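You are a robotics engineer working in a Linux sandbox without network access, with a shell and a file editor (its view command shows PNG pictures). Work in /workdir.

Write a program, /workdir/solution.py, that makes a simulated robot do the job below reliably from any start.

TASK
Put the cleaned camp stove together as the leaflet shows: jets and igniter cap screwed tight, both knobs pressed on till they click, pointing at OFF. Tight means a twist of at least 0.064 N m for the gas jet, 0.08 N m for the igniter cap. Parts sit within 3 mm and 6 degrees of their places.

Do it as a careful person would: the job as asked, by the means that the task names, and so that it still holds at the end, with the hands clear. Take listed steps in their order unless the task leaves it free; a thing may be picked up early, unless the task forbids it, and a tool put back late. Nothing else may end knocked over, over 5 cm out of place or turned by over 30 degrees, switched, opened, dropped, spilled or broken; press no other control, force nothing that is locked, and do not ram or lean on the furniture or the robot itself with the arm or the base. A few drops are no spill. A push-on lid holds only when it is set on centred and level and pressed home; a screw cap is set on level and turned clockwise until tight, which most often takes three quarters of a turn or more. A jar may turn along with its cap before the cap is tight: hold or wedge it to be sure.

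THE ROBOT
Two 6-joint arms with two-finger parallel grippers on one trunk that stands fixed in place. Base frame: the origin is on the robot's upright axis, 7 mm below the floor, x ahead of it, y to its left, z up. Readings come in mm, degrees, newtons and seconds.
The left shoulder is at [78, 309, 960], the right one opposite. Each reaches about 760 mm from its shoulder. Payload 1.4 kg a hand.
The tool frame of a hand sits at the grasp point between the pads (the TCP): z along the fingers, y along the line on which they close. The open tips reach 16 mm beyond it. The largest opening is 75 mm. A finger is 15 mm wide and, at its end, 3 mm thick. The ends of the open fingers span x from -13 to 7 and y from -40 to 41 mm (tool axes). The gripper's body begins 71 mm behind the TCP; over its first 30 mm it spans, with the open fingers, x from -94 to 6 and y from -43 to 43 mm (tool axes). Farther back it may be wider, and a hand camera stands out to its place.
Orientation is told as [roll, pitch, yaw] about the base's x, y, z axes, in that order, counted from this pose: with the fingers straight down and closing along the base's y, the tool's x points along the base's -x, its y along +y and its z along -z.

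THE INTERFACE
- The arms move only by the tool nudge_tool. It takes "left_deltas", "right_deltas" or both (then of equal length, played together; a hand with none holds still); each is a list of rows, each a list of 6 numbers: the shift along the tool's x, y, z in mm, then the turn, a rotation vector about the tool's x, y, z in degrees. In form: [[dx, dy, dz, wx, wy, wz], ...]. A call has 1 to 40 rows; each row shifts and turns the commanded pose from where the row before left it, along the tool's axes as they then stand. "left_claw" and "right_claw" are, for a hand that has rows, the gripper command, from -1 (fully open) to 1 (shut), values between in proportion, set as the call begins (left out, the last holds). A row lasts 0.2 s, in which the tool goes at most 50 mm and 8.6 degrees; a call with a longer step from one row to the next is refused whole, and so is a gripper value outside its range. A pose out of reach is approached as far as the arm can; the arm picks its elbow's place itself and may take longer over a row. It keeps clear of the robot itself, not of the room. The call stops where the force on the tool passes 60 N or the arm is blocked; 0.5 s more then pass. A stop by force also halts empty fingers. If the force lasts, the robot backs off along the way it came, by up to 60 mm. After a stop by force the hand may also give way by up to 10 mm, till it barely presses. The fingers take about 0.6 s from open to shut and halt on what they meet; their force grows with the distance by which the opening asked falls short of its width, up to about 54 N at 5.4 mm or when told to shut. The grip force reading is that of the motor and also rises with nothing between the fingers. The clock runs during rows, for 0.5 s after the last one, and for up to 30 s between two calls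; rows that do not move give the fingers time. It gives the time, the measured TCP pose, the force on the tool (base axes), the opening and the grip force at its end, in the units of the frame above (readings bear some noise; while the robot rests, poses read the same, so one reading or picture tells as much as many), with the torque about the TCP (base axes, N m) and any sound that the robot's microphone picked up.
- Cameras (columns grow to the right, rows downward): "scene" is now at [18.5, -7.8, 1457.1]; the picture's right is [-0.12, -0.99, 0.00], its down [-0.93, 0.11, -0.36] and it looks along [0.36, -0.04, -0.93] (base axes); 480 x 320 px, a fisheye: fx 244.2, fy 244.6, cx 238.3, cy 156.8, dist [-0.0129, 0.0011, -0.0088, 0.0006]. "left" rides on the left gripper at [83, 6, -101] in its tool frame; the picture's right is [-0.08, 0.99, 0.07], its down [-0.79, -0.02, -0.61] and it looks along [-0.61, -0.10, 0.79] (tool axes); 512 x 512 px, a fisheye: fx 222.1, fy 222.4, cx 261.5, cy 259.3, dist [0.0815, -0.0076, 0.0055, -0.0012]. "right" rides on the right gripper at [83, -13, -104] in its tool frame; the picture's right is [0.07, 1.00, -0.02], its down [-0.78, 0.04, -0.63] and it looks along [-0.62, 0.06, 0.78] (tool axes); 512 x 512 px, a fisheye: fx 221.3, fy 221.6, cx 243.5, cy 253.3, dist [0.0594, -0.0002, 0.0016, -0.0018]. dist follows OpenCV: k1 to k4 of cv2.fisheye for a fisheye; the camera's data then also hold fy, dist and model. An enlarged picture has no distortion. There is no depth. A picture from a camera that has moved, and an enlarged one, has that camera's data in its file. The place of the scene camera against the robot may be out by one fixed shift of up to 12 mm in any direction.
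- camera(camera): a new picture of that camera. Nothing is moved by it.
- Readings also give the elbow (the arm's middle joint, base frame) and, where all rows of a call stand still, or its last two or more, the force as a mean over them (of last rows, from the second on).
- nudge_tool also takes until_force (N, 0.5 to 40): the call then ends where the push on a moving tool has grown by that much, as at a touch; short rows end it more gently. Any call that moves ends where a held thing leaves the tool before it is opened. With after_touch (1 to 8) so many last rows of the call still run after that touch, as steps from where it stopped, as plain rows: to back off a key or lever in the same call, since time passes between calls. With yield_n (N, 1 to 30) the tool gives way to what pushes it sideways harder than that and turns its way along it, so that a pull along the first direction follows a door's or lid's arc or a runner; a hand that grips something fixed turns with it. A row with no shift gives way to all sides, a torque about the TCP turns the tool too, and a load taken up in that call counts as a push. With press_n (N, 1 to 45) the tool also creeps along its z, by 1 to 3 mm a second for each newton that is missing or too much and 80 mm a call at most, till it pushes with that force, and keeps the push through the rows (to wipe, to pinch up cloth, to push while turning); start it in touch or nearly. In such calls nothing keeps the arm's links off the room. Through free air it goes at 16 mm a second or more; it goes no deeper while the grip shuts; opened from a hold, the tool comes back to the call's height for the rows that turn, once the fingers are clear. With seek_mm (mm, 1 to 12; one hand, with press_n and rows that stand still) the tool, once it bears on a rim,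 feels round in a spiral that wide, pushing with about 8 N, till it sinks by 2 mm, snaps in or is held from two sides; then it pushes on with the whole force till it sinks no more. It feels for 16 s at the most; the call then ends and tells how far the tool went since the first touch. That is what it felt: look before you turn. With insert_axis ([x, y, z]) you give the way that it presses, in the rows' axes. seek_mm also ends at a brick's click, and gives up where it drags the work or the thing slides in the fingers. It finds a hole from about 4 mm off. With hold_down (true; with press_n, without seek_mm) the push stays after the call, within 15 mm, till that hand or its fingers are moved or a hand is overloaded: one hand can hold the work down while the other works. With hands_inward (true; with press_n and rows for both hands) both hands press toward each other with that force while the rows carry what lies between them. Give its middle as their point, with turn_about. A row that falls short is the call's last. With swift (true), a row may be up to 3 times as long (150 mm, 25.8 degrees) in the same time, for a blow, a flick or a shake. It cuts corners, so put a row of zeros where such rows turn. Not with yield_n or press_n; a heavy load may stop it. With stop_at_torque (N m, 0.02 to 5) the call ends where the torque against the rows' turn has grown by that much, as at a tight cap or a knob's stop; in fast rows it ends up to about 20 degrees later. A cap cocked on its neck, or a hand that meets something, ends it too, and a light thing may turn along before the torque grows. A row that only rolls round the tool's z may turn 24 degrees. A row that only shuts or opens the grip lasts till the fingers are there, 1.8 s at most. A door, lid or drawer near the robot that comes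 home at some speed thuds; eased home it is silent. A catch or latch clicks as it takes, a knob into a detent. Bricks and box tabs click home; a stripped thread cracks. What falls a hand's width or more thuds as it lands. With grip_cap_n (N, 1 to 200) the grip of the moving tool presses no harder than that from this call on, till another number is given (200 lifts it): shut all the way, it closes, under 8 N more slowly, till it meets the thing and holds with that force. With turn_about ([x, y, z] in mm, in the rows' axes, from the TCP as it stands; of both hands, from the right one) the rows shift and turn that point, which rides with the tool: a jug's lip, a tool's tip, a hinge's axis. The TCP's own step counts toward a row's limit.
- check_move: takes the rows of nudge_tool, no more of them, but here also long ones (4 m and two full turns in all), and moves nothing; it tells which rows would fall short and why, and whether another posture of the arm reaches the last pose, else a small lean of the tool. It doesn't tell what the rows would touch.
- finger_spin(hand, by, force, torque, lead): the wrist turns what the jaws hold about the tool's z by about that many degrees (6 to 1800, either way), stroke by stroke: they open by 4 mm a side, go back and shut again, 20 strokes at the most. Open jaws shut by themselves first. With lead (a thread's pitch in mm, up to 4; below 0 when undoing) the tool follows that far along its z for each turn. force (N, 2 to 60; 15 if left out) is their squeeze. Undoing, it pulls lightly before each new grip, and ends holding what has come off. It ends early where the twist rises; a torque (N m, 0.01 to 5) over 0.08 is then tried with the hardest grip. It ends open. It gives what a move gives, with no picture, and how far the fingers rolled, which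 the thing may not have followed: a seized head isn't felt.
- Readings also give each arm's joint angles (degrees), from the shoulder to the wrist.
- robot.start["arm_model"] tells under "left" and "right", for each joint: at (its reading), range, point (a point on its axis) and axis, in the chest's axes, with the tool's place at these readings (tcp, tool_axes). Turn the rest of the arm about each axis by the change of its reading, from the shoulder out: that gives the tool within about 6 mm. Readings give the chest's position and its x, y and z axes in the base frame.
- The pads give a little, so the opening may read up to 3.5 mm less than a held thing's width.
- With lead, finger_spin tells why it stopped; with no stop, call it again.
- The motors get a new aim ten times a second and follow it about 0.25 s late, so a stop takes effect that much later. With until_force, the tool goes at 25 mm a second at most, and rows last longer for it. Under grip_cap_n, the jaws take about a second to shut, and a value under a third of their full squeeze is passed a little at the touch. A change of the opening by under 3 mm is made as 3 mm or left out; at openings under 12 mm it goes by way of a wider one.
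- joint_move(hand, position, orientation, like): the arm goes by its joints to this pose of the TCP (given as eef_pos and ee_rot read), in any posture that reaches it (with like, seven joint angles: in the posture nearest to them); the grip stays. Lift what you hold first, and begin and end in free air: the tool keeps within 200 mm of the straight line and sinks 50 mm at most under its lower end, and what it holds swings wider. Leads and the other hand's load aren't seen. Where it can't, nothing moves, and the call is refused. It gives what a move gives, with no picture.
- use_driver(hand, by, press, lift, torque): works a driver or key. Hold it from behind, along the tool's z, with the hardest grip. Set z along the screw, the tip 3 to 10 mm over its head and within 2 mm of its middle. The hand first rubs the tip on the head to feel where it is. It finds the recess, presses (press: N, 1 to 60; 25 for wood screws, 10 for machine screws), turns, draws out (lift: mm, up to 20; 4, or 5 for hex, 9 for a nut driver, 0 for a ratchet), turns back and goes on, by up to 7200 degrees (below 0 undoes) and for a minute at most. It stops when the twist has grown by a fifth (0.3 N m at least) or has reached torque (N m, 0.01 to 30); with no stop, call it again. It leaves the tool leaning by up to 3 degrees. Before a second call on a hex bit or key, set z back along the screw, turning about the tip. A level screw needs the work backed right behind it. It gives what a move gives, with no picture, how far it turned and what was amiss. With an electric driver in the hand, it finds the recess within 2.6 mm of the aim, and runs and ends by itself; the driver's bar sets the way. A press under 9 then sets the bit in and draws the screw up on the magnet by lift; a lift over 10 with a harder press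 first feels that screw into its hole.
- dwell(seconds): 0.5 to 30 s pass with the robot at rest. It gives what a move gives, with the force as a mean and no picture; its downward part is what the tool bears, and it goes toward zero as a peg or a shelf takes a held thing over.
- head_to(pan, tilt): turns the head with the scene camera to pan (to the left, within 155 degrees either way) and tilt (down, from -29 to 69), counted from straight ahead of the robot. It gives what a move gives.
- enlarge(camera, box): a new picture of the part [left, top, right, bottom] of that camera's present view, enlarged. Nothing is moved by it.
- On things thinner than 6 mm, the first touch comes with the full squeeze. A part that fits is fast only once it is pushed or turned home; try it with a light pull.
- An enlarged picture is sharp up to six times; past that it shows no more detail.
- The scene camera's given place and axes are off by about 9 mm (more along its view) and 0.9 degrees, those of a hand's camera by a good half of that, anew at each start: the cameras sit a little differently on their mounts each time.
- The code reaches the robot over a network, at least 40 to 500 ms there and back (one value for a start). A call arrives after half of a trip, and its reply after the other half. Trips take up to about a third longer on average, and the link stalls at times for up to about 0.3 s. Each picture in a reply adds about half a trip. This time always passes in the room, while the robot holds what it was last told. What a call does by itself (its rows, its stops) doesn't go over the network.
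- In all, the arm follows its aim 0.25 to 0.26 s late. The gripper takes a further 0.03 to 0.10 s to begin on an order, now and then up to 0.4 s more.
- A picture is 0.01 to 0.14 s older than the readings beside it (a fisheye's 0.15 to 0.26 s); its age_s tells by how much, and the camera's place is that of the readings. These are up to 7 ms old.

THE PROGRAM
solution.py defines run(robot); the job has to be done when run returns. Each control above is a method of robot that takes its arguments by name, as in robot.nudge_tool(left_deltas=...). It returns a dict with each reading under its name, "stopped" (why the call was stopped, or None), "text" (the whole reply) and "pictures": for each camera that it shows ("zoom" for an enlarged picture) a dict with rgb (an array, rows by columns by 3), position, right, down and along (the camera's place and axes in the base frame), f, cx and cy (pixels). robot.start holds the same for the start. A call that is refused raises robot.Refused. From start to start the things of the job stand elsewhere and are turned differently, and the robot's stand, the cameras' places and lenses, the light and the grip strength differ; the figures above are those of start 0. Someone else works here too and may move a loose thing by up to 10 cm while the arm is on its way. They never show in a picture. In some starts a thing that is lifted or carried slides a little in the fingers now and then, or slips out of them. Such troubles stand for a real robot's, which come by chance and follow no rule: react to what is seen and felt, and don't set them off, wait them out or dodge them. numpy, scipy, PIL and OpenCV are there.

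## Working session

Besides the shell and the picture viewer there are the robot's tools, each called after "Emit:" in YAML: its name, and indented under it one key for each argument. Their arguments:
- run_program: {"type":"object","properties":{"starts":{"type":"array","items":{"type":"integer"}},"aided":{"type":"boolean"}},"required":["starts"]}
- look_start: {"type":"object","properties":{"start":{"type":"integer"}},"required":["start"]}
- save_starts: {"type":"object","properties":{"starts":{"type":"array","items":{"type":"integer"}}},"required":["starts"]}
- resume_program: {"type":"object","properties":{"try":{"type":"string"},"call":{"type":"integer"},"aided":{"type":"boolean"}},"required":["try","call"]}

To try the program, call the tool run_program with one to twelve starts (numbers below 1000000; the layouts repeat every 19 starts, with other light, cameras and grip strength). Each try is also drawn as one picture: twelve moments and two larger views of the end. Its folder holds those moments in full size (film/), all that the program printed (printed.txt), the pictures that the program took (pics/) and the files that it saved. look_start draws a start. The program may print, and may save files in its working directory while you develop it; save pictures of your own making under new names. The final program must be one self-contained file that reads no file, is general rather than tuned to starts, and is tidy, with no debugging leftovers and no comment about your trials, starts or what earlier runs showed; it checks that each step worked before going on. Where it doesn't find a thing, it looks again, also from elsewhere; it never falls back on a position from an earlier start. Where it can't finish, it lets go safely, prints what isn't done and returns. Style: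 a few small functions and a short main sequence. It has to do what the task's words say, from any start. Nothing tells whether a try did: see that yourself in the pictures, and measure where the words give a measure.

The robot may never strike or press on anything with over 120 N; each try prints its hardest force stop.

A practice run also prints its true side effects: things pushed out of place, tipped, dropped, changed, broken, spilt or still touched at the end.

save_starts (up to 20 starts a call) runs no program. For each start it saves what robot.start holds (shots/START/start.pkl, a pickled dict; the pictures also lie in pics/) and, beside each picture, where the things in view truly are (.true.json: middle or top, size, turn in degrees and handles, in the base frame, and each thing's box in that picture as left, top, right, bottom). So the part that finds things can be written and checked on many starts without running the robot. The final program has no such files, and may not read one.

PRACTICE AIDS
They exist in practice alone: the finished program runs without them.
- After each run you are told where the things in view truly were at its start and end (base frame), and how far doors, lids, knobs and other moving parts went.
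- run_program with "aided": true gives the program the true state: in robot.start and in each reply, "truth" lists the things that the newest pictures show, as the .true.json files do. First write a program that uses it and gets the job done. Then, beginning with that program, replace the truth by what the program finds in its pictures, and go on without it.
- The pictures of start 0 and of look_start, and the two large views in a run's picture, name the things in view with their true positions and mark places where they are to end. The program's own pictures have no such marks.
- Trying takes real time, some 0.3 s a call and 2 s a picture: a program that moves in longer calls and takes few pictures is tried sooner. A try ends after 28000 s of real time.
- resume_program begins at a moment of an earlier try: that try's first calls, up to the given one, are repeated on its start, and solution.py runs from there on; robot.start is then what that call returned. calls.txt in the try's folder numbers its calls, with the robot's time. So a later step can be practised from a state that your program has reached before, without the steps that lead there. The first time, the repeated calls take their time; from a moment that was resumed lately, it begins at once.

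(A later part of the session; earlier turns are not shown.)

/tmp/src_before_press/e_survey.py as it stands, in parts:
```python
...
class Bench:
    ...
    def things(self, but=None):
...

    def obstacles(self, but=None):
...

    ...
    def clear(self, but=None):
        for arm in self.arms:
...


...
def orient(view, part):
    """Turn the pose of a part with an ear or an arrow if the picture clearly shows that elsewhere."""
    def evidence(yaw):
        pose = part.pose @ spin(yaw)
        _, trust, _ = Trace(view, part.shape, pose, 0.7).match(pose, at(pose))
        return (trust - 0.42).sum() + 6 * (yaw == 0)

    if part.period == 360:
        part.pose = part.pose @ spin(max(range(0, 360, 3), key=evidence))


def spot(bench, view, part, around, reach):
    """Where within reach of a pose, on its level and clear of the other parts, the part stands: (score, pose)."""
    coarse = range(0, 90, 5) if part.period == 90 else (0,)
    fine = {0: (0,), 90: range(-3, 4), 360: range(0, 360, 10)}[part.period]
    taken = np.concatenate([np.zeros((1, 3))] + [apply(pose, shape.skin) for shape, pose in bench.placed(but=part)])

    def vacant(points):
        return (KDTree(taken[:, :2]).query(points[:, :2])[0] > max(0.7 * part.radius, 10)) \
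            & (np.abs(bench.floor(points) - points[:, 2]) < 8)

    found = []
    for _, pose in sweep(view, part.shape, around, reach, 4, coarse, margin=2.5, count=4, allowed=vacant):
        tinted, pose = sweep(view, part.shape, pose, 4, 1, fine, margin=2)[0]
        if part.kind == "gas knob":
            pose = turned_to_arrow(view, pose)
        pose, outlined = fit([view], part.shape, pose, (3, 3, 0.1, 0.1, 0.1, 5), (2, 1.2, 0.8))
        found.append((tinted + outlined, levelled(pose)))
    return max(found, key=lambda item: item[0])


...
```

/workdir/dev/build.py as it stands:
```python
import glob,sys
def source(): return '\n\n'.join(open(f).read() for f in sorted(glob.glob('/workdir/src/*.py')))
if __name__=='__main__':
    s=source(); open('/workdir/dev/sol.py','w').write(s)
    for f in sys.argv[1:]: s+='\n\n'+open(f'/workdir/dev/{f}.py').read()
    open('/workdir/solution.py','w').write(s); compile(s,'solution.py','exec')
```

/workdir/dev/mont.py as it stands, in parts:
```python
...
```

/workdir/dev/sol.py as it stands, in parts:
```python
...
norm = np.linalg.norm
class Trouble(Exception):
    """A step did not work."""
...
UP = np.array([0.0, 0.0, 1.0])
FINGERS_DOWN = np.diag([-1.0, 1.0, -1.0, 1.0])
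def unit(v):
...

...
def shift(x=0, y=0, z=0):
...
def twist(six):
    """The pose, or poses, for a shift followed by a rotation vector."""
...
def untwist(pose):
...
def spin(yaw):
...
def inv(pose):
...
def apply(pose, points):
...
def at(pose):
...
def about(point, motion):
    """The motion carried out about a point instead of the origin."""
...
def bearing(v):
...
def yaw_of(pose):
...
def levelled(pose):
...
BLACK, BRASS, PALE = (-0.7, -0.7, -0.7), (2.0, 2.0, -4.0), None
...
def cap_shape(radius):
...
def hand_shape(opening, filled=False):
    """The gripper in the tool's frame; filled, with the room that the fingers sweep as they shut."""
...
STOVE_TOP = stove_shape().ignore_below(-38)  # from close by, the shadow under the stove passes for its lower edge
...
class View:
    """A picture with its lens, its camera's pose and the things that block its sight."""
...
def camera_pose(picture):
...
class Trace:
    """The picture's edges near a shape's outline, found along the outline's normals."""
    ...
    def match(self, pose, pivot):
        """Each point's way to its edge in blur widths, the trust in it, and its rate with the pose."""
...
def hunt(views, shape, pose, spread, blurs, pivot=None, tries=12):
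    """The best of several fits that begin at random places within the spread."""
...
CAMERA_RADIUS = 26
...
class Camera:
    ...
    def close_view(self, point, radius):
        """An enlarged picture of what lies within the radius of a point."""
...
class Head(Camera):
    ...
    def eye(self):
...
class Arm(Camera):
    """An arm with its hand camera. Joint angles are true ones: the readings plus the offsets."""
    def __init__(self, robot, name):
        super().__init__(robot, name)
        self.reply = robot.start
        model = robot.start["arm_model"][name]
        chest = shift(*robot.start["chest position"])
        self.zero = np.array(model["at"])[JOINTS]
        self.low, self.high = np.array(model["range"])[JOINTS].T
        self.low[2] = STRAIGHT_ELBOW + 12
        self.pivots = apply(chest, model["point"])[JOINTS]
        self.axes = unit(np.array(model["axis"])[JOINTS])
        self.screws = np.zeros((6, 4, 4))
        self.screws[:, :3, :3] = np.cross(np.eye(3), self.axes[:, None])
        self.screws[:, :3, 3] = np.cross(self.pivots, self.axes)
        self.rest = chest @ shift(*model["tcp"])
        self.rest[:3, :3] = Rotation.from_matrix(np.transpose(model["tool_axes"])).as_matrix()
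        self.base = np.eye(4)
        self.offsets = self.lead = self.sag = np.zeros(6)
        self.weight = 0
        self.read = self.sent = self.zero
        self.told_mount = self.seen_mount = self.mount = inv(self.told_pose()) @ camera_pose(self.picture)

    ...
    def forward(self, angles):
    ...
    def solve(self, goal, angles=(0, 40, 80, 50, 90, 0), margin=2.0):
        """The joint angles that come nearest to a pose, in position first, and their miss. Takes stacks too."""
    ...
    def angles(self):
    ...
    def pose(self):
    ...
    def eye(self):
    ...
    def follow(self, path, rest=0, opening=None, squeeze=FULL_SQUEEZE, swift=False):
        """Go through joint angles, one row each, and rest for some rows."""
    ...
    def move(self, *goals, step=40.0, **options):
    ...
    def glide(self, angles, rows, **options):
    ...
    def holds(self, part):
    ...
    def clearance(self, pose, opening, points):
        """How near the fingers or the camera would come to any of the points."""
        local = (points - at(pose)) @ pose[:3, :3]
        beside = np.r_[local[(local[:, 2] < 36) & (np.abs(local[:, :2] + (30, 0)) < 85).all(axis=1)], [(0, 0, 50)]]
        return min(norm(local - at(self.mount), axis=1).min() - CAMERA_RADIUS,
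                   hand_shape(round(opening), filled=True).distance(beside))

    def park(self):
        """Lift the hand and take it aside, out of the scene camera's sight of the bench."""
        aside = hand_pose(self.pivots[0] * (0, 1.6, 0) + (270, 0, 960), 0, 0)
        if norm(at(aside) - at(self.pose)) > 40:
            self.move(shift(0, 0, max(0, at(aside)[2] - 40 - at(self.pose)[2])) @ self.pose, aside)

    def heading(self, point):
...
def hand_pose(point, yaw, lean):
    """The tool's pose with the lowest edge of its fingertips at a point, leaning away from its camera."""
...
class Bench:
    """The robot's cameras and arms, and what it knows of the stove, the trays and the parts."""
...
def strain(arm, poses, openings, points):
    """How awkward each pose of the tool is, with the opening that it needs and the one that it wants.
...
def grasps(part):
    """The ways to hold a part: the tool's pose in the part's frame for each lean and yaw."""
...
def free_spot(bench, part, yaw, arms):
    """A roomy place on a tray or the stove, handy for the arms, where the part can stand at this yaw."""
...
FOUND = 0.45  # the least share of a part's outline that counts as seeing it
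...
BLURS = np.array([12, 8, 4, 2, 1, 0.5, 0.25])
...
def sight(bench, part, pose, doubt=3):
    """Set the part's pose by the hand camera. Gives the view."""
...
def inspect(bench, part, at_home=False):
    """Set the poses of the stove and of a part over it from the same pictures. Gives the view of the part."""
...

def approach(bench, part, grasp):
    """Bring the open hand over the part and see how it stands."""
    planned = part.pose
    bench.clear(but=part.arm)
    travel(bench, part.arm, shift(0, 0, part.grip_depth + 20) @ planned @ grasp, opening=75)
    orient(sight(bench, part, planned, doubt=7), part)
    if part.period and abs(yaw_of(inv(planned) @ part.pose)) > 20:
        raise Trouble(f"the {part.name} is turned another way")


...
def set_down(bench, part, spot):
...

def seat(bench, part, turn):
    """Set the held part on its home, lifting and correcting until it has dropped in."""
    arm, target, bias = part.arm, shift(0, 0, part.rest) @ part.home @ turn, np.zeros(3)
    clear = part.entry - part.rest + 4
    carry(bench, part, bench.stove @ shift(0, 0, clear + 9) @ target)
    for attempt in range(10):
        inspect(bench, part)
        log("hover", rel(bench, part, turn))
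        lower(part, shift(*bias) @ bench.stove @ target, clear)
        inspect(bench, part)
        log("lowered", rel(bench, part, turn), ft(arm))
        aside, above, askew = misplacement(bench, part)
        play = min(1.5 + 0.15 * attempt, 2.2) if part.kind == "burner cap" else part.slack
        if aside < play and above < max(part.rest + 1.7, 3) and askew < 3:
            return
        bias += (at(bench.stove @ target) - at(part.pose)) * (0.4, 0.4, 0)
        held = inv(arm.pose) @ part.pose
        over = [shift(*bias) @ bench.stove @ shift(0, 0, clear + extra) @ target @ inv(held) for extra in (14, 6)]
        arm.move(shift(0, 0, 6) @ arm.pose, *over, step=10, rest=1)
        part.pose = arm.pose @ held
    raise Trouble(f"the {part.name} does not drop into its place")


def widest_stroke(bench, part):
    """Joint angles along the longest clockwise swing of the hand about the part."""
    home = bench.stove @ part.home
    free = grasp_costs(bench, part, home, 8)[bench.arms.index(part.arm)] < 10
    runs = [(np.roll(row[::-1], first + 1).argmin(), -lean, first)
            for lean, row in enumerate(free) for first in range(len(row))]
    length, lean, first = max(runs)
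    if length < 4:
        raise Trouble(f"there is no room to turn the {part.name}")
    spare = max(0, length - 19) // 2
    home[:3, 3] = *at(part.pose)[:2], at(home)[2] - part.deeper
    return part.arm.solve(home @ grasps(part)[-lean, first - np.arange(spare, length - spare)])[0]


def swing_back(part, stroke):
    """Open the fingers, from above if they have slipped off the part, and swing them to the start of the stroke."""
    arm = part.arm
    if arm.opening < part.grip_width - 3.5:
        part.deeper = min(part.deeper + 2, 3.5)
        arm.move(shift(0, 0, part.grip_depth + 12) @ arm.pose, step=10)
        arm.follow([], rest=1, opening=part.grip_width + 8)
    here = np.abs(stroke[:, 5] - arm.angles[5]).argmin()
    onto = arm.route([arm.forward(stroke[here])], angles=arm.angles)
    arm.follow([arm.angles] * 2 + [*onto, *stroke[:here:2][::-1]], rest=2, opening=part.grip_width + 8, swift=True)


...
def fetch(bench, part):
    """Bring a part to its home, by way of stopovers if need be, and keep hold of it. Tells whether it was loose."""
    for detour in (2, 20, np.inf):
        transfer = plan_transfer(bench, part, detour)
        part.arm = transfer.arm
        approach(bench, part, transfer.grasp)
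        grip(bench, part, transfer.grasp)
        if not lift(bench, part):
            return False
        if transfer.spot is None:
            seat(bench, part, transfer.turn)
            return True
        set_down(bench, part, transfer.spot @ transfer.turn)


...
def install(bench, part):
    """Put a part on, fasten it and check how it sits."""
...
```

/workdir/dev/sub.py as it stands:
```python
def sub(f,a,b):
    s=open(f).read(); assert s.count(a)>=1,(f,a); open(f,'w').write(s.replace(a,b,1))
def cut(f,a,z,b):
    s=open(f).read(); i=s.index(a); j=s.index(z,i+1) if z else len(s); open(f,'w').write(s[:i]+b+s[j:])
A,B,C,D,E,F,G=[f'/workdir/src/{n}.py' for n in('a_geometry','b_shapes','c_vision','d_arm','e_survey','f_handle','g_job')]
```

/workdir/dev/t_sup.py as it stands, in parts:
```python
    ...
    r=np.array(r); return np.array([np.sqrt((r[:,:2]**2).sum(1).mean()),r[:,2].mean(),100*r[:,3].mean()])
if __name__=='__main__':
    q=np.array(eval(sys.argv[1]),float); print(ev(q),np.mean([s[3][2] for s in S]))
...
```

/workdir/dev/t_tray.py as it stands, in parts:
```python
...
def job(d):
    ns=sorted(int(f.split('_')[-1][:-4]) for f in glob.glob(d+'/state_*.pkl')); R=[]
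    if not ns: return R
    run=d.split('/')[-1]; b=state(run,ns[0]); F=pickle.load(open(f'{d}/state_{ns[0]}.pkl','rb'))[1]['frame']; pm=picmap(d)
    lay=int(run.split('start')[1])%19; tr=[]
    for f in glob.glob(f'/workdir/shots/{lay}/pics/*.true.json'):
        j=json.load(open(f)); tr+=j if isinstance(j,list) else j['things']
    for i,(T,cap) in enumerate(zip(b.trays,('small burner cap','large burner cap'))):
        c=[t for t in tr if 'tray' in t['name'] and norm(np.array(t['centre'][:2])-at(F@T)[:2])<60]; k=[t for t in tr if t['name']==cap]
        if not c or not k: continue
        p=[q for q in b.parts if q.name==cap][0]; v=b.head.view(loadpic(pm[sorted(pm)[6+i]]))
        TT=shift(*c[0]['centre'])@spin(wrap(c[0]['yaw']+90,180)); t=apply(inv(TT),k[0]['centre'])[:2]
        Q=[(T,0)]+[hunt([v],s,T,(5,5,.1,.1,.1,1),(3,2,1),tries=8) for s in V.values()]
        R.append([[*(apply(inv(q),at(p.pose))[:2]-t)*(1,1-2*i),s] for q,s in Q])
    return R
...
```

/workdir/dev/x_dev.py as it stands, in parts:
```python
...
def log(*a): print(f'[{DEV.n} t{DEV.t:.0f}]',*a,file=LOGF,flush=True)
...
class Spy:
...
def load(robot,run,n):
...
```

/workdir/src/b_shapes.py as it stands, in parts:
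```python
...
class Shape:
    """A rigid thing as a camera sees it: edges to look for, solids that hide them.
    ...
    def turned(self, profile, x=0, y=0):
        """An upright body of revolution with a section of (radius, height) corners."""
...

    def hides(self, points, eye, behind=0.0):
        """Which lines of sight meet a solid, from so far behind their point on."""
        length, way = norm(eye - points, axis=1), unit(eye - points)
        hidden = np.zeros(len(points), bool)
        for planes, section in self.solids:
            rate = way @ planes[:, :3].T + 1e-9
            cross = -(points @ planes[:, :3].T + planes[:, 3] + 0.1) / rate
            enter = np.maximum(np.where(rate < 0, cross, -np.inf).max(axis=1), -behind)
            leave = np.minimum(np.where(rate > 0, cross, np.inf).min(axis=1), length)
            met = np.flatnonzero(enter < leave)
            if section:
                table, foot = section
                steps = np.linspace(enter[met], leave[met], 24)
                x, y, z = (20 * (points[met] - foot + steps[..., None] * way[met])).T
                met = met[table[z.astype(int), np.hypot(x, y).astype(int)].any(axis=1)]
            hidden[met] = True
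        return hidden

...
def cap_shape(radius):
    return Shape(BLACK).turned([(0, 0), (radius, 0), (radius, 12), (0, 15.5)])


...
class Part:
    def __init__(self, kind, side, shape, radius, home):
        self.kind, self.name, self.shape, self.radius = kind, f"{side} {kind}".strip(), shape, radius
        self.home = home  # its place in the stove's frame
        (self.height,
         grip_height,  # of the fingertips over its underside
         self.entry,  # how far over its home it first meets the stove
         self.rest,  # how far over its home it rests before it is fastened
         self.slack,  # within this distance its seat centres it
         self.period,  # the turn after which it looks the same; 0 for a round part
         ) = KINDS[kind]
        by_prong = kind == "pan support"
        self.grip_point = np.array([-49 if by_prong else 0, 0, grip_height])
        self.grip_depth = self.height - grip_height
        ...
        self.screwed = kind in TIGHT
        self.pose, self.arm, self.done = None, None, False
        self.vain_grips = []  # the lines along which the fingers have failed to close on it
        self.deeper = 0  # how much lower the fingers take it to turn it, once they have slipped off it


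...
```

```bash
cd /workdir/runs/045_start225 && python3 /workdir/dev/mont.py /tmp/m.png 3 400 film/02_97s.png pics/071_zoom.png pics/076_zoom.png; awk -F'[][ ]+' '$2>=54 && $2<=250' log.txt | grep "attempt\|regrip" | sed 's/  */ /g' | awk '/attempt/{a=$0} /regrip/{print a}' | cut -c1-75 | head -14
```

```text
[62 t102] fit#33 attempt 0.56 [-0. 0. -0. -0. -0.12 0. ]
[115 t169] fit#60 attempt 0.54 [ 0. -0. -0. 0.03 -0.04 -0. ]
[126 t190] fit#64 attempt 0.55 [ 0. 0. 0. 0.02 -0.01 -0. ]
[133 t204] fit#68 attempt 0.55 [-0. 0. -0. 0.01 0. 0. ]
[144 t226] fit#72 attempt 0.54 [-0.01 -0. 0.01 0.05 0.04 0. ]
[154 t245] fit#76 attempt 0.54 [ 0. 0. -0. 0. 0.01 -0. ]
[161 t258] fit#80 attempt 0.54 [0. 0. 0. 0.02 0. 0. ]
[168 t272] fit#84 attempt 0.54 [ 0. -0. -0. 0.06 -0.02 -0. ]
[179 t293] fit#88 attempt 0.55 [ 0. -0. 0. 0.04 0.04 -0. ]
[186 t305] fit#92 attempt 0.55 [ 0.03 0.88 -0.24 0. -0.07 -0.05]
[197 t326] fit#96 attempt 0.55 [-0. -0. -0. 0.03 -0. -0. ]
[208 t348] fit#100 attempt 0.55 [ 0. -0. -0. 0.05 0.06 -0. ]
[218 t367] fit#104 attempt 0.56 [ 0. -0. -0. 0.08 0.06 -0. ]
[229 t389] fit#108 attempt 0.56 [-0. 0. 0. 0.05 0.05 0. ]
```

View /tmp/m.png

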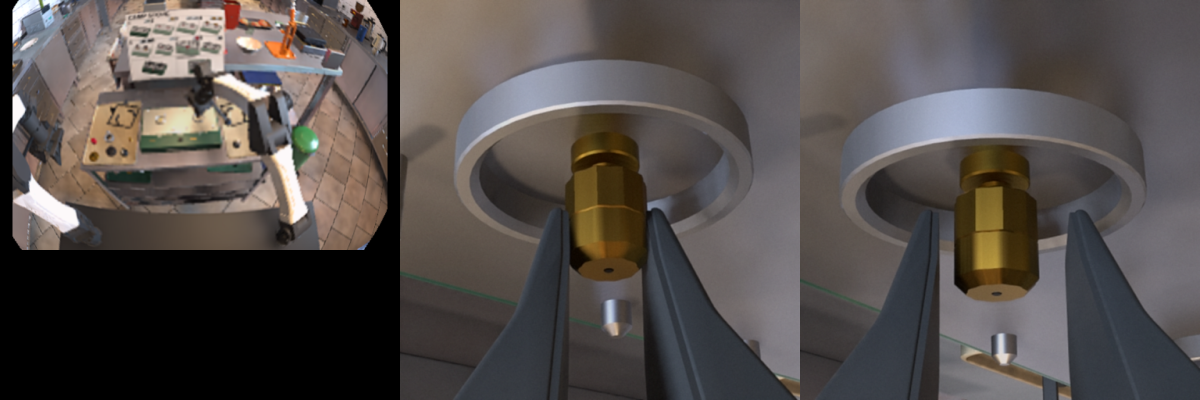

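```bash
cd /workdir && grep STATE runs/045_start225/log.txt | head -2; PYTHONPATH=dev python3 - <<'EOF'
from sub import *
sub(F,'''        swing_back(part, stroke)
        part.arm.follow([], rest=4, opening=0, squeeze=squeeze)
''','''        swing_back(part, stroke)
        log("shut", probe(bench, part, stroke))
        with suppress(Trouble):
            part.arm.follow([], rest=4, opening=0, squeeze=squeeze)
''')
EOF
cat >> dev/x_dev.py <<'EOF'
PROBE=False
def probe(b,p,stroke):
    a=p.arm; H=levelled(a.forward(stroke[0])@FINGERS_DOWN); s=f'yaw {yaw_of(H):.0f} off {apply(inv(H),at(a.pose)).round(1)} lag {(a.angles-stroke[0]).round(1)}'
    if PROBE:
        S,P=b.stove,p.pose; inspect(b,p,True); s+=f' part moved {((at(p.pose)-at(P))@H[:3,:3]).round(1)}'; b.stove,p.pose=S,P
    return s
EOF
n=$(grep STATE runs/045_start225/log.txt | head -1 | awk '{print $4}')
cat > dev/x_c.py <<EOF
PROBE=True
def run(robot):
    robot=Spy(robot); b,x=load(robot,'045_start225',$n)
    p=next(p for p in b.parts if p.name=='large gas jet'); install(b,p)
EOF
python3 dev/build.py x_dev x_c; echo $n
```

```text
[42 t72] STATE 42
[91 t122] STATE 91
42
```

Emit:
resume_program:
  try: "045_start225"
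  call: 42
  aided: true

```text
start 225: the program crashed; ended at 231 s after 79 calls; force stops 0; side effects: none; picture: runs/046_start225/film.png
truly, at the start (base frame, mm): camp stove middle [552.0, 35.0, 795.0], turned -86.0 degrees; small burner head middle [497.0, 351.0, 773.0], turned -16.0 degrees; small flame ring middle [397.0, 403.0, 773.0], turned -179.0 degrees; small burner cap middle [430.0, 327.0, 770.0], turned -163.0 degrees; pan support middle [629.0, 310.0, 789.0], turned -101.0 degrees; large burner head middle [528.0, -290.0, 773.0], turned 101.0 degrees; large flame ring middle [465.0, -371.0, 773.0], turned -96.0 degrees; large burner cap middle [453.0, -286.0, 770.0], turned -163.0 degrees; pan support middle [643.0, -234.0, 789.0], turned 20.0 degrees; gas knob middle [423.0, 265.0, 776.0], turned 96.0 degrees; gas jet middle [517.0, -174.0, 770.0], turned -35.0 degrees; gas knob middle [465.0, -204.0, 776.0], turned -142.0 degrees; igniter cap middle [477.0, 426.0, 772.0], turned -4.0 degrees; beige parts tray middle [540.0, 345.0, 764.0], turned -86.0 degrees; beige parts tray middle [584.0, -273.0, 764.0], turned -86.0 degrees
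truly, at the end (base frame, mm): camp stove middle [552.0, 35.0, 795.0], turned -86.0 degrees; small burner head middle [497.0, 351.0, 773.0], turned -16.0 degrees; small flame ring middle [397.0, 403.0, 773.0], turned -179.0 degrees; small burner cap middle [430.0, 327.0, 770.0], turned -163.0 degrees; pan support middle [629.0, 310.0, 789.0], turned -101.0 degrees; large burner head middle [528.0, -290.0, 773.0], turned 101.0 degrees; large flame ring middle [465.0, -371.0, 773.0], turned -96.0 degrees; large burner cap middle [453.0, -286.0, 770.0], turned -163.0 degrees; pan support middle [643.0, -234.0, 789.0], turned 20.0 degrees; gas knob middle [423.0, 265.0, 776.0], turned 96.0 degrees; gas jet middle [576.0, -45.0, 821.0], turned -52.0 degrees; gas knob middle [465.0, -204.0, 776.0], turned -142.0 degrees; igniter cap middle [477.0, 426.0, 772.0], turned -4.0 degrees; beige parts tray middle [584.0, -273.0, 764.0], turned -86.0 degrees; camp stove leaflet middle [811.0, 50.0, 1044.0], turned -86.0 degrees; beige parts tray middle [540.0, 345.0, 764.0], turned -86.0 degrees
Traceback (most recent call last):
  File "solution.py", line 1756, in run
    p=next(p for p in b.parts if p.name=='large gas jet'); install(b,p)
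                                                           ~~~~~~~^^^^^
  File "solution.py", line 1607, in install
    run_down(bench, part)
    ~~~~~~~~^^^^^^^^^^^^^
  File "solution.py", line 1415, in run_down
    stroke = regrip(bench, part, stroke, MILD_SQUEEZE)
  File "solution.py", line 1393, in regrip
    swing_back(part, stroke[2:])
    ~~~~~~~~~~^^^^^^^^^^^^^^^^^^
  File "solution.py", line 1383, in swing_back
    arm.move(shift(0, 0, part.grip_depth + 12) @ arm.pose, step=10)
    ~~~~~~~~^^^^^^^^^^^^^^^^^^^^^^^^^^^^^^^^^^^^^^^^^^^^^^^^^^^^^^^
  File "solution.py", line 748, in move
    self.follow(self.route(goals, step), **options)
    ~~~~~~~~~~~^^^^^^^^^^^^^^^^^^^^^^^^^^^^^^^^^^^^
  File "solution.py", line 717, in follow
    raise Trouble(reason or "a pose was out of reach")
<run_path>.Trouble: stopped in row 3 (right hand): the held thing left the tool; the commanded pose is now the measured one
```

```bash
cd /workdir && grep "shut\|TEXT\|regrip" runs/046_start225/log.txt | sed 's/  */ /g' | cut -c1-125; cd runs/046_start225; python3 /workdir/dev/mont.py /tmp/m.png 3 380 $(ls dbg/*_0.jpg | tail -1) $(ls pics/*right.png | tail -1) $(ls film/*.png | tail -1)
```

```text
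[64 t104] regrip gap [-0.7 0.3 2.7 -0.1 0.2 -0. ] true [ -0.5 0.1 2.8 -38. ] sc [0.57 0.7 ]
[67 t111] shut yaw 95 off [ 3.2 -1.3 -1.8] lag [ 0.2 0. 0.5 -1.1 -0.2 0.1] part moved [12.7 -4.5 4.4]
[72 t123] regrip gap [-1.5 0.4 2.2 -0.1 0.1 0. ] true [ -0.5 0.1 2.8 -164. ] sc [0.52 0.73]
[75 t129] shut yaw 85 off [0.7 2. 0.1] lag [ 0.2 -1.3 2.7 -1.9 0.2 0.4] part moved [ 3.5 -1.4 1.9]
[80 t141] regrip gap [-1.4 0.6 1.7 -0.1 0.2 0. ] true [-0.5 0.1 2.8 77. ] sc [0.57 0.71]
[83 t148] shut yaw 95 off [ 0.9 -0.2 0.2] lag [ 0.1 -1.2 2.5 -1.9 -0. 0.5] part moved [11.6 -3.8 4.5]
[89 t158] regrip gap [-1.4 0.3 1.8 -0.1 0.1 0. ] true [-0.5 0.1 2.8 52. ] sc [0.52 0.72]
[92 t164] shut yaw 85 off [ 1.4 1.7 -0.4] lag [ 0.2 -0.3 0.7 -0.4 -0.1 -0.1] part moved [ 2.8 -1.9 1.1]
[97 t177] regrip gap [-1.2 0.5 1.4 -0.1 0.2 0. ] true [ -0.5 0.1 1.8 -68. ] sc [0.57 0.71]
[100 t183] shut yaw 95 off [ 2.1 -0.2 1.1] lag [ 0.2 -0.8 1.5 -1.3 -0. 0. ] part moved [12.3 -3.8 4.1]
[106 t194] regrip gap [-0.4 0.1 1.7 -0.1 0.1 -0. ] true [ -0.5 0.1 1.8 -103. ] sc [0.53 0.68]
[109 t200] shut yaw 85 off [ 0.6 1.1 -1.9] lag [ 0.1 -0.1 0.5 -0.4 -0. 0.2] part moved [ 2.3 -2.6 0.8]
[114 t213] regrip gap [-0.6 0.2 1.3 -0.2 0.2 0. ] true [ -0.5 0.1 1.8 141. ] sc [0.57 0.71]
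[117 t219] shut yaw 95 off [ 4.2 -0.9 0.1] lag [ 0.4 -0.3 0.6 -1. 0.2 -0.1] part moved [12.1 -4.1 3.8]
[120 t230] TEXT nudge_tool stopped in row 3 (right hand): the held thing left the tool; the commanded pose is now the measure
```

View /tmp/m.png

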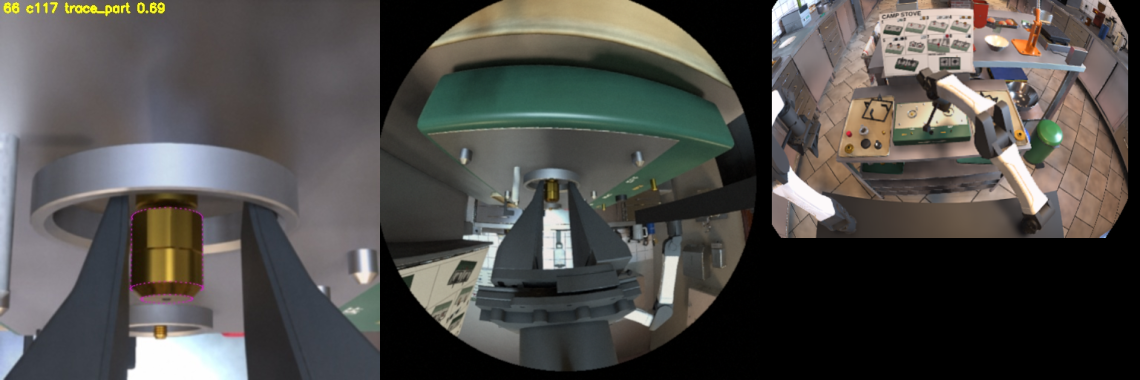

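```bash
cd /workdir
cd dev; cat > t_cal2.py <<'EOF'
import sys,glob,json,pickle,re
from sol import *
import sol
from PIL import Image
np.set_printoptions(precision=1,suppress=True,linewidth=200)
def pic(f):
    d=json.load(open(f[:-4]+'.json')); d['rgb']=np.array(Image.open(f).convert('RGB')); return d
run='/workdir/runs/045_start225'
class R: start=pickle.load(open(run+'/start.pkl','rb'))
d,x=pickle.load(open(run+'/state_42.pkl','rb')); a=Arm(R,'right'); vars(a).update(d[1]); S=x['stove']
print(a.offsets,untwist(about(-a.pivots[0],a.base)),untwist(inv(a.told_mount)@a.mount))
fs=[f for f in sorted(glob.glob(run+'/pics/0[0-5]*_right.png'))][1:]+sorted(glob.glob('/workdir/runs/046_start225/pics/*_right.png'))[-7:]
for f in fs:
    p=pic(f); a.read=a.solve(a.base@camera_pose(p)@inv(a.told_mount),margin=-20)[0]
    v=View(p,a.eye(),[(hand_shape(75 if '045' in f else 22),a.pose)])
    P,sc=hunt([v],STOVE_TOP,S,(14,14,14,3,3,3),(12,8,5,3,2,1,.5),at(v.pose),tries=8)
    print(f.split('/')[-1][:3],a.angles.round(),round(sc,2),untwist(about(-at(a.pose),P@inv(S))))
EOF
python3 t_cal2.py
```

```text
[ 1.7 -0.3  1.3  2.3  1.8 -0.1] [27.2 10.4 19.5 -0.3  0.   0. ] [ 2.2 -2.8 11.4  0.2 -0.1 -0.1]
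034 [37. 22. 76. 69. 92. -0.] 0.62 [-0.9  0.2 -1.4 -0.1 -0.1  0.1]
037 [ 52.  39.  57.  72. 102.  46.] 0.64 [-1.4  0.5  0.2 -0.   0.   0.1]
039 [ 45.  33.  80.  39. 103.  26.] 0.63 [ 0.4 -0.7  0.8  0.1 -0.  -0.2]
042 [37. 44. 67. 47. 90.  1.] 0.66 [ 0.  -0.2  0.3  0.  -0.  -0.2]
044 [ 27.  32.  83.  38.  76. -25.] 0.63 [-0.1  0.2  1.2  0.1 -0.   0.3]
046 [ 20.  38.  60.  70.  77. -46.] 0.61 [ 1.6 -1.6  0.2 -0.1  0.1  0. ]
049 [ 36.  -2. 128.  23.  89.   0.] 0.6 [-2.2  0.6 -0.6 -0.2 -0.1 -0.3]
113 [ 22.  63.  45.  54.  59. -58.] 0.53 [ 2.4  5.5  3.1 -0.1  0.   0.4]
119 [ 23.  53.  65.  35.  67. -36.] 0.56 [ 0.4 -0.   1.1 -0.1  0.  -0.2]
122 [ 20.  69.  34.  64.  51. -70.] 0.55 [ 4.  11.7  5.2 -0.1 -0.2  0.8]
130 [ 21.  54.  64.  35.  58. -46.] 0.54 [-0.4  2.7  2.4 -0.   0.1  0.1]
133 [ 22.  63.  45.  54.  59. -58.] 0.53 [ 2.4  4.8  3.1 -0.   0.   0.3]
139 [ 23.  53.  65.  34.  67. -35.] 0.56 [ 0.2  0.2  1.2 -0.1  0.  -0.1]
143 [ 20.  69.  35.  63.  51. -71.] 0.55 [ 3.9 11.5  5.1  0.  -0.2  0.7]
```

```bash
cd /workdir/dev; cat > t_cal2.py <<'EOF'
import sys,glob,json,pickle,re
from sol import *
from PIL import Image
from multiprocessing import Pool
np.set_printoptions(precision=1,suppress=True,linewidth=200)
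def pic(f):
    d=json.load(open(f[:-4]+'.json')); d['rgb']=np.array(Image.open(f).convert('RGB')); return d
def one(run):
    class R: start=pickle.load(open(run+'/start.pkl','rb'))
    sts=sorted(glob.glob(run+'/state_*.pkl'),key=lambda f:int(f.split('_')[-1][:-4]))
    d,x=pickle.load(open(sts[0],'rb')); S=x['stove']; out=[]
    for k,n in enumerate(('left','right')):
        a=Arm(R,n); vars(a).update(d[k]); best=None
        for f in sorted(glob.glob(run+f'/pics/[0-2]??_{n}.png'))[8:]:
            p=json.load(open(f[:-4]+'.json')); q=a.solve(a.base@camera_pose(p)@inv(a.told_mount),margin=-20)[0]
            if q[5]<-42 and q[4]<68: best=(q,f); break
        if not best: continue
        a.read,f=best; v=View(pic(f),a.eye(),[(hand_shape(22),a.pose)])
        P,sc=hunt([v],STOVE_TOP,S,(14,14,14,3,3,3),(12,8,5,3,2,1,.5),at(v.pose),tries=8)
        H=levelled(a.pose@FINGERS_DOWN)
        out.append(f"{run[-12:]} L{int(run.split('start')[1])%19} {n[0]} {a.angles.round()} {sc:.2f} {untwist(inv(H)@P@inv(S)@H)} mount {untwist(inv(a.told_mount)@a.mount)[:3]}")
    return out
if __name__=='__main__':
    for o in Pool(6).map(one,sorted(glob.glob('/workdir/runs/04[01]_*')+glob.glob('/workdir/runs/039_*'))):
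        for l in o: print(re.sub(r' +',' ',l).replace('. ',' '))
EOF
OMP_NUM_THREADS=1 python3 t_cal2.py 2>&1 | tail -22
```

```text
    result = (True, func(*args, **kwds))
                    ~~~~^^^^^^^^^^^^^^^
    return list(map(*args))
  File "/workdir/dev/t_cal2.py", line 11, in one
    d,x=pickle.load(open(sts[0],'rb')); S=x['stove']; out=[]
                         ~~~^^^
IndexError: list index out of range
"""

The above exception was the direct cause of the following exception:

Traceback (most recent call last):
  File "/workdir/dev/t_cal2.py", line 24, in <module>
    for o in Pool(6).map(one,sorted(glob.glob('/workdir/runs/04[01]_*')+glob.glob('/workdir/runs/039_*'))):
             ~~~~~~~~~~~^^^^^^^^^^^^^^^^^^^^^^^^^^^^^^^^^^^^^^^^^^^^^^^^^^^^^^^^^^^^^^^^^^^^^^^^^^^^^^^^^^
IndexError: list index out of range
```

```bash
cd /workdir/dev; sed -i "s/04\[01\]_/040_/" t_cal2.py; OMP_NUM_THREADS=1 python3 t_cal2.py 2>&1 | tail -22
```

```text
    result = (True, func(*args, **kwds))
                    ~~~~^^^^^^^^^^^^^^^
    return list(map(*args))
  File "/workdir/dev/t_cal2.py", line 11, in one
    d,x=pickle.load(open(sts[0],'rb')); S=x['stove']; out=[]
                         ~~~^^^
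IndexError: list index out of range
"""

The above exception was the direct cause of the following exception:

Traceback (most recent call last):
  File "/workdir/dev/t_cal2.py", line 24, in <module>
    for o in Pool(6).map(one,sorted(glob.glob('/workdir/runs/040_*')+glob.glob('/workdir/runs/039_*'))):
             ~~~~~~~~~~~^^^^^^^^^^^^^^^^^^^^^^^^^^^^^^^^^^^^^^^^^^^^^^^^^^^^^^^^^^^^^^^^^^^^^^^^^^^^^^^
IndexError: list index out of range
```

```bash
cd /workdir/dev; sed -i "s/^    d,x=pickle.load/    if not sts: return []\n    d,x=pickle.load/" t_cal2.py; OMP_NUM_THREADS=1 python3 t_cal2.py 2>&1 | tail -20 | cut -c1-140
```

```text
/039_start47 L9 r [ 37 67 34 75 65 -82.] 0.55 [ 2.7 3.4 5 -0.5 -0.9 -0.2] mount [-0.5 -4.6 2.2]
/039_start55 L17 r [ 19 71 34 52 56 -51.] 0.59 [-1.2 5.2 -2.8 0.8 0.1 0.7] mount [ 0.2 -1.5 9.4]
/039_start61 L4 r [ 44 64 42 63 62 -67.] 0.56 [ 0.2 0.8 0.9 -0.2 0.2 0.1] mount [ 2.5 -3 -4.4]
s/039_start9 L9 r [ 36 67 35 75 65 -81.] 0.53 [ 2.4 3.1 4.8 -0.5 -0.8 -0.3] mount [ 7.5 -4.1 6.7]
/040_start15 L15 r [ 12 70 38 46 58 -47.] 0.57 [-5.7 6.7 1 0.1 -0.5 -1.2] mount [ 2 -0.6 -2 ]
/040_start60 L3 r [ 13 70 34 62 52 -68.] 0.61 [-0.7 -1.3 0.9 -0.1 -0.2 -0.5] mount [3.4 2.1 8.1]
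/040_start80 L4 r [ 42 64 43 61 57 -68.] 0.32 [-17.7 9.3 28.8 5 -0.4 3.7] mount [-0.4 -1.3 0.6]
```

```bash
cd /workdir && cp -r src dev/src_045
PYTHONPATH=dev python3 - <<'EOF'
from sub import *
sub(F,'''    """Joint angles along the longest clockwise swing of the hand about the part."""''','''    """Joint angles along the longest clockwise swing of the hand about the part that keeps the arm near one posture."""''')
sub(F,'''    return part.arm.solve(home @ grasps(part)[-lean, first - np.arange(spare, length - spare)])[0]
''','''    stroke = part.arm.solve(home @ grasps(part)[-lean, first - np.arange(spare, length - spare)])[0]
    return stroke[np.abs(stroke - stroke[len(stroke) // 2])[:, :5].max(axis=1) < 27]
''')
sub(F,'''        arm.move(shift(0, 0, part.grip_depth + 12) @ arm.pose, step=10)
''','''        with suppress(Trouble):
            arm.move(shift(0, 0, part.grip_depth + 12) @ arm.pose, step=10)
''')
# shapes
sub(B,'''    def hides(self,''','''    def mirrored(self, height):
        """The shape with its top where its underside was."""
        other = Shape(self.tint)
        other.edges = self.edges * (1, 1, -1, 1, 1, -1, 1) + (0, 0, height, 0, 0, 0, 0)
        for planes, (table, (x, y, z)) in self.solids:
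            planes = planes * (1, 1, -1, 1) + np.outer(planes[:, 2], (0, 0, 0, height))
            other.solids.append((planes, (table[::-1], (x, y, height - z - (len(table) - 1) / 20))))
        return other

    def hides(self,''')
sub(B,'turned([(0, 0), (radius, 0), (radius, 12), (0, 15.5)])','turned([(0, 6.5), (14, 6.5), (14, 0), (radius, 0), (radius, 12), (0, 15.5)])')
sub(B,'''        self.pose, self.arm, self.done = None, None, False
''','''        self.sides = [shape, shape.mirrored(self.height)] if kind in REVERSIBLE else [shape]
        self.pose, self.arm, self.done = None, None, False
''')
sub(B,'''# N m

''','''# N m
REVERSIBLE = ("burner head", "flame ring", "burner cap")

''')
sub(D,'axis=1).min() - CAMERA_RADIUS','axis=1).min(initial=np.inf) - CAMERA_RADIUS')
s=open(C).read()+'''

def evidence(view, shape, pose, blur):
    """By about how many points the picture speaks for the shape's outline more than against it."""
    trace = Trace(view, shape, pose, blur)
    return (trace.match(pose, at(pose))[1] - 0.42).sum() if len(trace.points) else 0
'''
open(C,'w').write(s)
cut(E,'    def evidence(yaw):','def spot(','''    if part.period == 360:
        yaw = max(range(0, 360, 3), key=lambda a: evidence(view, part.shape, part.pose @ spin(a), 0.7) + 6 * (a == 0))
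        part.pose = part.pose @ spin(yaw)


''')
sub(F,'''def approach(bench''','''def tell_side(bench, part):
    """See by the hand camera which side of the part is up."""
    def likelihood(shape):
        pose, _ = hunt([view], shape, part.pose, (7, 7, 7, 2, 2, 5), BLURS[2:], tries=8)
        return evidence(view, shape, pose, 0.3) + 8 * (shape is part.sides[0])

    view = part.arm.close_view(at(part.pose), part.radius + 35)
    view.blockers += bench.things(but=part)
    log("side", part.name, [round(likelihood(s)) for s in part.sides])
    part.shape = max(part.sides, key=likelihood)


def approach(bench''')
sub(F,'''    orient(sight(bench, part, planned, doubt=7), part)
''','''    if part.kind in REVERSIBLE:
        tell_side(bench, part)
    orient(sight(bench, part, planned, doubt=7), part)
''')
sub(F,'''def seat(bench''','''def plan_meeting(bench, part, taker, held):
    """The held part's pose in the air between the hands, and a grasp from its other side, across the first."""
    middle = shift(400, 0, bench.level + 200) @ twist([0, 0, 0, -90 * np.sign(taker.pivots[0, 1]), 0, 0])
    poses = np.array([middle @ spin(yaw) for yaw in range(0, 360, 10)])
    across = [hand_pose(part.grip_point, bearing(inv(held)[:, 1]) + yaw, 15) for yaw in (0, 180)]
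    costs = strain(part.arm, poses @ inv(held), (75, 75), bench.obstacles()) \\
        + [strain(taker, poses @ grasp, (75, 75), bench.obstacles()) for grasp in across]
    if costs.min() == np.inf:
        raise Trouble(f"the hands cannot meet to turn the {part.name} over")
    grasp, pose = np.unravel_index(costs.argmin(), costs.shape)
    log("MEET", costs.min(), part.arm.solve(poses[pose] @ inv(held))[0], taker.solve(poses[pose] @ across[grasp])[0])
    return poses[pose], across[grasp]


def take_over(part, taker, pose, grasp):
    """Close in, by sight, on the part that the other hand holds out near a pose, and grip it."""
    lag = 0
    for gap, rows in ((70, 14), (35, 4), (20, 3), (0, 4)):
        taker.glide(taker.solve(pose @ shift(0, 0, gap) @ grasp)[0] + lag, rows, rest=2, opening=75)
        lag = 0.8 * (taker.aim - taker.angles)
        view = taker.close_view(at(pose), part.radius + 25 + gap / 2)
        pose, score = hunt([view], part.sides[0], pose, (9, 9, 9, 2, 2, 4), BLURS[BLURS < 3 + gap / 10])
        log("meet", gap, score, untwist(inv(pose @ grasp) @ taker.pose))
        if score < FOUND:
            raise Trouble(f"the {taker.name} hand does not see the {part.name}")
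    taker.follow([], rest=4, opening=0)
    if not taker.holds(part):
        raise Trouble(f"the {taker.name} hand has not taken the {part.name}")


def turn_over(bench, part):
    """Pass a part that is held upside down to the other hand, which sets it down the right way up."""
    giver, taker = sorted(bench.arms, key=lambda arm: arm is not part.arm)
    lifted, flip = inv(giver.pose) @ part.pose, twist([0, 0, part.height, *180 * unit(np.array([1, 1, 0]))])
    pose, grasp = plan_meeting(bench, part, taker, lifted @ flip)
    try:
        bench.clear()
        giver.glide(giver.solve(pose @ inv(lifted @ flip))[0], 16)
        take_over(part, taker, pose, grasp)
        part.arm, part.shape, lifted = taker, part.sides[0], inv(grasp)
    finally:
        empty = giver if part.arm is taker else taker
        empty.follow([], rest=4, opening=75)
        empty.glide(empty.solve(empty.pose @ shift(0, 0, -50), empty.aim)[0], 5)
        for arm in (empty, part.arm):
            arm.glide(arm.solve(arm.aside)[0], 16)
        part.pose = part.arm.pose @ lifted
    set_down(bench, part, free_spot(bench, part, yaw_of(part.pose), [taker]))


def seat(bench''')
sub(D,'''        aside = hand_pose(self.pivots[0] * (0, 1.6, 0) + (270, 0, 960), 0, 0)
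        if norm(at(aside) - at(self.pose)) > 40:
            self.move(shift(0, 0, max(0, at(aside)[2] - 40 - at(self.pose)[2])) @ self.pose, aside)
''','''        if norm(at(self.aside) - at(self.pose)) > 40:
            self.move(shift(0, 0, max(0, at(self.aside)[2] - 40 - at(self.pose)[2])) @ self.pose, self.aside)
''')
sub(D,'''        self.base = np.eye(4)
''','''        self.aside = hand_pose(self.pivots[0] * (0, 1.6, 0) + (270, 0, 960), 0, 0)
        self.base = np.eye(4)
''')
sub(G,'for detour in (2, 20, np.inf):','for detour in (2, 20, np.inf, np.inf):')
sub(G,'''        if transfer.spot is None:
            seat(bench, part, transfer.turn)
            return True
        set_down(bench, part, transfer.spot @ transfer.turn)
''','''        if part.shape is not part.sides[0]:
            turn_over(bench, part)
        elif transfer.spot is not None:
            set_down(bench, part, transfer.spot @ transfer.turn)
        else:
            seat(bench, part, transfer.turn)
            return True
    raise Trouble(f"the {part.name} does not come the right way up")
''')
EOF
sed -n '/^def orient/,/^def spot/p' src/e_survey.py
cat > dev/x_c.py <<'EOF'
def run(robot):
    robot=Spy(robot); b,x=load(robot,'045_start206',440)
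    p=next(p for p in b.parts if p.name=='small burner cap'); install(b,p)
EOF
python3 dev/build.py x_dev x_c
```

```text
def orient(view, part):
    """Turn the pose of a part with an ear or an arrow if the picture clearly shows that elsewhere."""
    if part.period == 360:
        yaw = max(range(0, 360, 3), key=lambda a: evidence(view, part.shape, part.pose @ spin(a), 0.7) + 6 * (a == 0))
        part.pose = part.pose @ spin(yaw)


def spot(bench, view, part, around, reach):
```

Emit:
resume_program:
  try: "045_start206"
  call: 440
  aided: true

```text
start 206: the program crashed; ended at 806 s after 10 calls; force stops 0; side effects: stove cap small is still touched; picture: runs/047_start206/film.png
truly, at the start (base frame, mm): camp stove middle [552.0, 35.0, 795.0], turned -86.0 degrees; small burner head middle [497.0, 351.0, 773.0], turned -16.0 degrees; small flame ring middle [397.0, 403.0, 773.0], turned -179.0 degrees; small burner cap middle [430.0, 327.0, 770.0], turned -163.0 degrees; pan support middle [629.0, 310.0, 789.0], turned -101.0 degrees; large burner head middle [528.0, -290.0, 773.0], turned 101.0 degrees; large flame ring middle [465.0, -371.0, 773.0], turned -96.0 degrees; large burner cap middle [453.0, -286.0, 770.0], turned -163.0 degrees; pan support middle [643.0, -234.0, 789.0], turned 20.0 degrees; gas knob middle [423.0, 265.0, 776.0], turned 96.0 degrees; gas knob middle [465.0, -204.0, 776.0], turned -142.0 degrees; igniter cap middle [477.0, 426.0, 772.0], turned -4.0 degrees; beige parts tray middle [540.0, 345.0, 764.0], turned -86.0 degrees; beige parts tray middle [584.0, -273.0, 764.0], turned -86.0 degrees
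truly, at the end (base frame, mm): camp stove middle [551.0, 35.0, 795.0], turned -86.0 degrees; small burner head middle [569.0, 114.0, 818.0], turned -85.0 degrees; small flame ring middle [565.0, 118.0, 832.0], turned 155.0 degrees; small burner cap middle [447.0, 283.0, 796.0], turned 137.0 degrees; pan support middle [629.0, 310.0, 789.0], turned -101.0 degrees; large burner head middle [578.0, -48.0, 818.0], turned -85.0 degrees; large flame ring middle [574.0, -45.0, 832.0], turned -25.0 degrees; large burner cap middle [574.0, -46.0, 845.0], turned -127.0 degrees; pan support middle [643.0, -234.0, 789.0], turned 20.0 degrees; gas knob middle [413.0, 231.0, 776.0], turned 91.0 degrees; gas knob middle [465.0, -204.0, 776.0], turned -142.0 degrees; igniter cap middle [477.0, 426.0, 772.0], turned -4.0 degrees; beige parts tray middle [540.0, 345.0, 764.0], turned -86.0 degrees; pump stem middle [459.0, 398.0, 580.0], turned -90.0 degrees; basket spring middle [459.0, 253.0, 507.0], turned -90.0 degrees; brass collar middle [459.0, 323.0, 502.0], turned -90.0 degrees
Traceback (most recent call last):
  File "solution.py", line 1838, in run
    p=next(p for p in b.parts if p.name=='small burner cap'); install(b,p)
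                                                              ~~~~~~~^^^^^
  File "solution.py", line 1688, in install
    loose = fetch(bench, part)
  File "solution.py", line 1668, in fetch
    turn_over(bench, part)
    ~~~~~~~~~^^^^^^^^^^^^^
  File "solution.py", line 1402, in turn_over
    pose, grasp = plan_meeting(bench, part, taker, lifted @ flip)
                  ~~~~~~~~~~~~^^^^^^^^^^^^^^^^^^^^^^^^^^^^^^^^^^^
  File "solution.py", line 1376, in plan_meeting
    raise Trouble(f"the hands cannot meet to turn the {part.name} over")
<run_path>.Trouble: the hands cannot meet to turn the small burner cap over
```

```bash
cd /workdir/dev && grep "side\|PLAN" ../runs/047_start206/log.txt | cut -c1-120; cat > t_meet.py <<'EOF'
import pickle,sol
from sol import *
sol.log=print
np.set_printoptions(precision=0,suppress=True,linewidth=200)
run='/workdir/runs/045_start206'
class R: start=pickle.load(open(run+'/start.pkl','rb'))
b=Bench(R); d,x=pickle.load(open(run+'/state_440.pkl','rb'))
for o,v in zip(b.arms,d): vars(o).update(v)
b.stove,b.trays,b.level=x['stove'],x['trays'],x['level']
p=next(p for p in b.parts if p.name=='small burner cap')
flip=twist([0, 0, p.height, *180 * unit(np.array([1, 1, 0]))])
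for g,t in ((0,1),(1,0)):
  for lean in (0,5,8):
    p.arm=b.arms[g]; T=b.arms[t]; held=inv(grasps(p)[lean,3])@flip
    try: plan_meeting(b,p,T,held)
    except Trouble:
        middle = shift(400, 0, b.level + 200) @ twist([0, 0, 0, -90 * np.sign(T.pivots[0, 1]), 0, 0])
        poses = np.array([middle @ spin(yaw) for yaw in range(0, 360, 30)])
        print(g,lean,p.arm.solve(poses@inv(held))[1],T.solve(poses@hand_pose(p.grip_point, bearing(inv(held)[:, 1]), 15))[1])
EOF
python3 t_meet.py
```

```text
[440 t0] PLAN small burner cap left 2.7 2.7 [463. 288. 792.   0. -25.  14.] HOME [573. 122. 868.   0. -25. -16.]
[443 t796] side small burner cap [49, 50]
MEET 10.056390715790684 [ 22.  16. 129. -55.  22.   0.] [ 17.  20. 139. -69.  32.  90.]
0 5 [12. 18. 21. 16. 34.  9.  9.  8.  3.  0.  0.  3.] [ 0.  0.  2.  7. 10. 12.  8. 26.  7. 10.  9.  4.]
0 8 [24. 33. 36. 31. 38. 16.  4.  5.  1.  0.  0. 10.] [ 0.  0.  2.  7. 10. 12.  8. 26.  7. 10.  9.  4.]
MEET 9.881894156050471 [ 21.  13. 133. -57.  21.   1.] [ 19.  22. 134. -66.  34.  90.]
1 5 [ 3.  8.  8.  5. 27. 17. 22. 20. 15.  6.  0.  0.] [ 0.  0.  0.  4. 10. 11.  9. 33.  8. 10.  8.  5.]
1 8 [ 1.  5.  3. 12. 33. 59. 37. 35. 27. 13.  0.  0.] [ 0.  0.  0.  4. 10. 11.  9. 33.  8. 10.  8.  5.]
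```

```bash
cd /workdir && PYTHONPATH=dev python3 - <<'EOF'
from sub import *
sub(F,'''    middle = shift(400, 0, bench.level + 200) @ twist([0, 0, 0, -90 * np.sign(taker.pivots[0, 1]), 0, 0])
    poses = np.array([middle @ spin(yaw) for yaw in range(0, 360, 10)])
''','''    middle = shift(420, 0, bench.level + 220) @ twist([0, 0, 0, -90 * np.sign(taker.pivots[0, 1]), 0, 0])
    poses = np.array([middle @ twist([0, 0, 0, *tilt, 0]) @ spin(yaw)
                      for tilt in product((-20, 0, 20), repeat=2) for yaw in range(0, 360, 15)])
''')
EOF
python3 dev/build.py x_dev x_c; cd dev; python3 t_meet.py
cat > t_side.py <<'EOF'
import sys,glob,json,pickle,re
from sol import *
from PIL import Image
def pic(f):
    d=json.load(open(f[:-4]+'.json')); d['rgb']=np.array(Image.open(f).convert('RGB')); return d
for f in sorted(glob.glob('/workdir/runs/047_start206/pics/*zoom.png'))[-3:]:
    p=pic(f); v=View(p,camera_pose(p)); e=at(v.pose); d=v.pose[:3,2]
    best=max((hunt([v],cap_shape(23.5).mirrored(15.5),shift(*e+d*r-7*UP),(9,9,9,4,4,1),BLURS[1:]) for r in (130,150,170)),key=lambda i:i[1]); P=best[0]
    def ring(r,z):
        s=Shape(BLACK).turned([(0,z),(r,z),(r,0),(23.5,0),(23.5,12),(0,15.5)]).mirrored(15.5); return evidence(v,s,P,.3)
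    t={(r,z):ring(r,z) for r in np.arange(12.5,15.1,.2) for z in np.arange(5,9,.3)}; k=max(t,key=t.get)
    print(round(best[1],2),np.round(k,1),round(t[k]),'upright',round(evidence(v,cap_shape(23.5),P@shift(0,0,3.5),.3)))
EOF
python3 t_side.py
```

```text
MEET 9.644903011725827 [ 22.  16. 130. -55.  42.  60.] [15. 33. 90. 45. 13. 72.]
MEET 10.807580015347892 [19. 33. 83. 52. 25. 87.] [ 22.  10. 147. -72.  57.  78.]
MEET 9.139963740403417 [18. 38. 76. 66. 20. 86.] [ 24.  -5. 134. -19.  62.  72.]
MEET 9.624641679224835 [ 20.  12. 130. -52.  20. -14.] [ 18.  23. 129. -69.  32.  82.]
MEET 10.098439802157099 [18. 29. 88. 52. 24. 84.] [ 24.  13. 143. -70.  58.  78.]
MEET 8.813917429211195 [17. 35. 81. 66. 20. 83.] [ 25.  -1. 130. -19.  63.  72.]
0.65 [13.7  6.2] 50 upright 40
0.59 [14.7  8. ] 46 upright 37
0.63 [14.7  7.4] 51 upright 42
```

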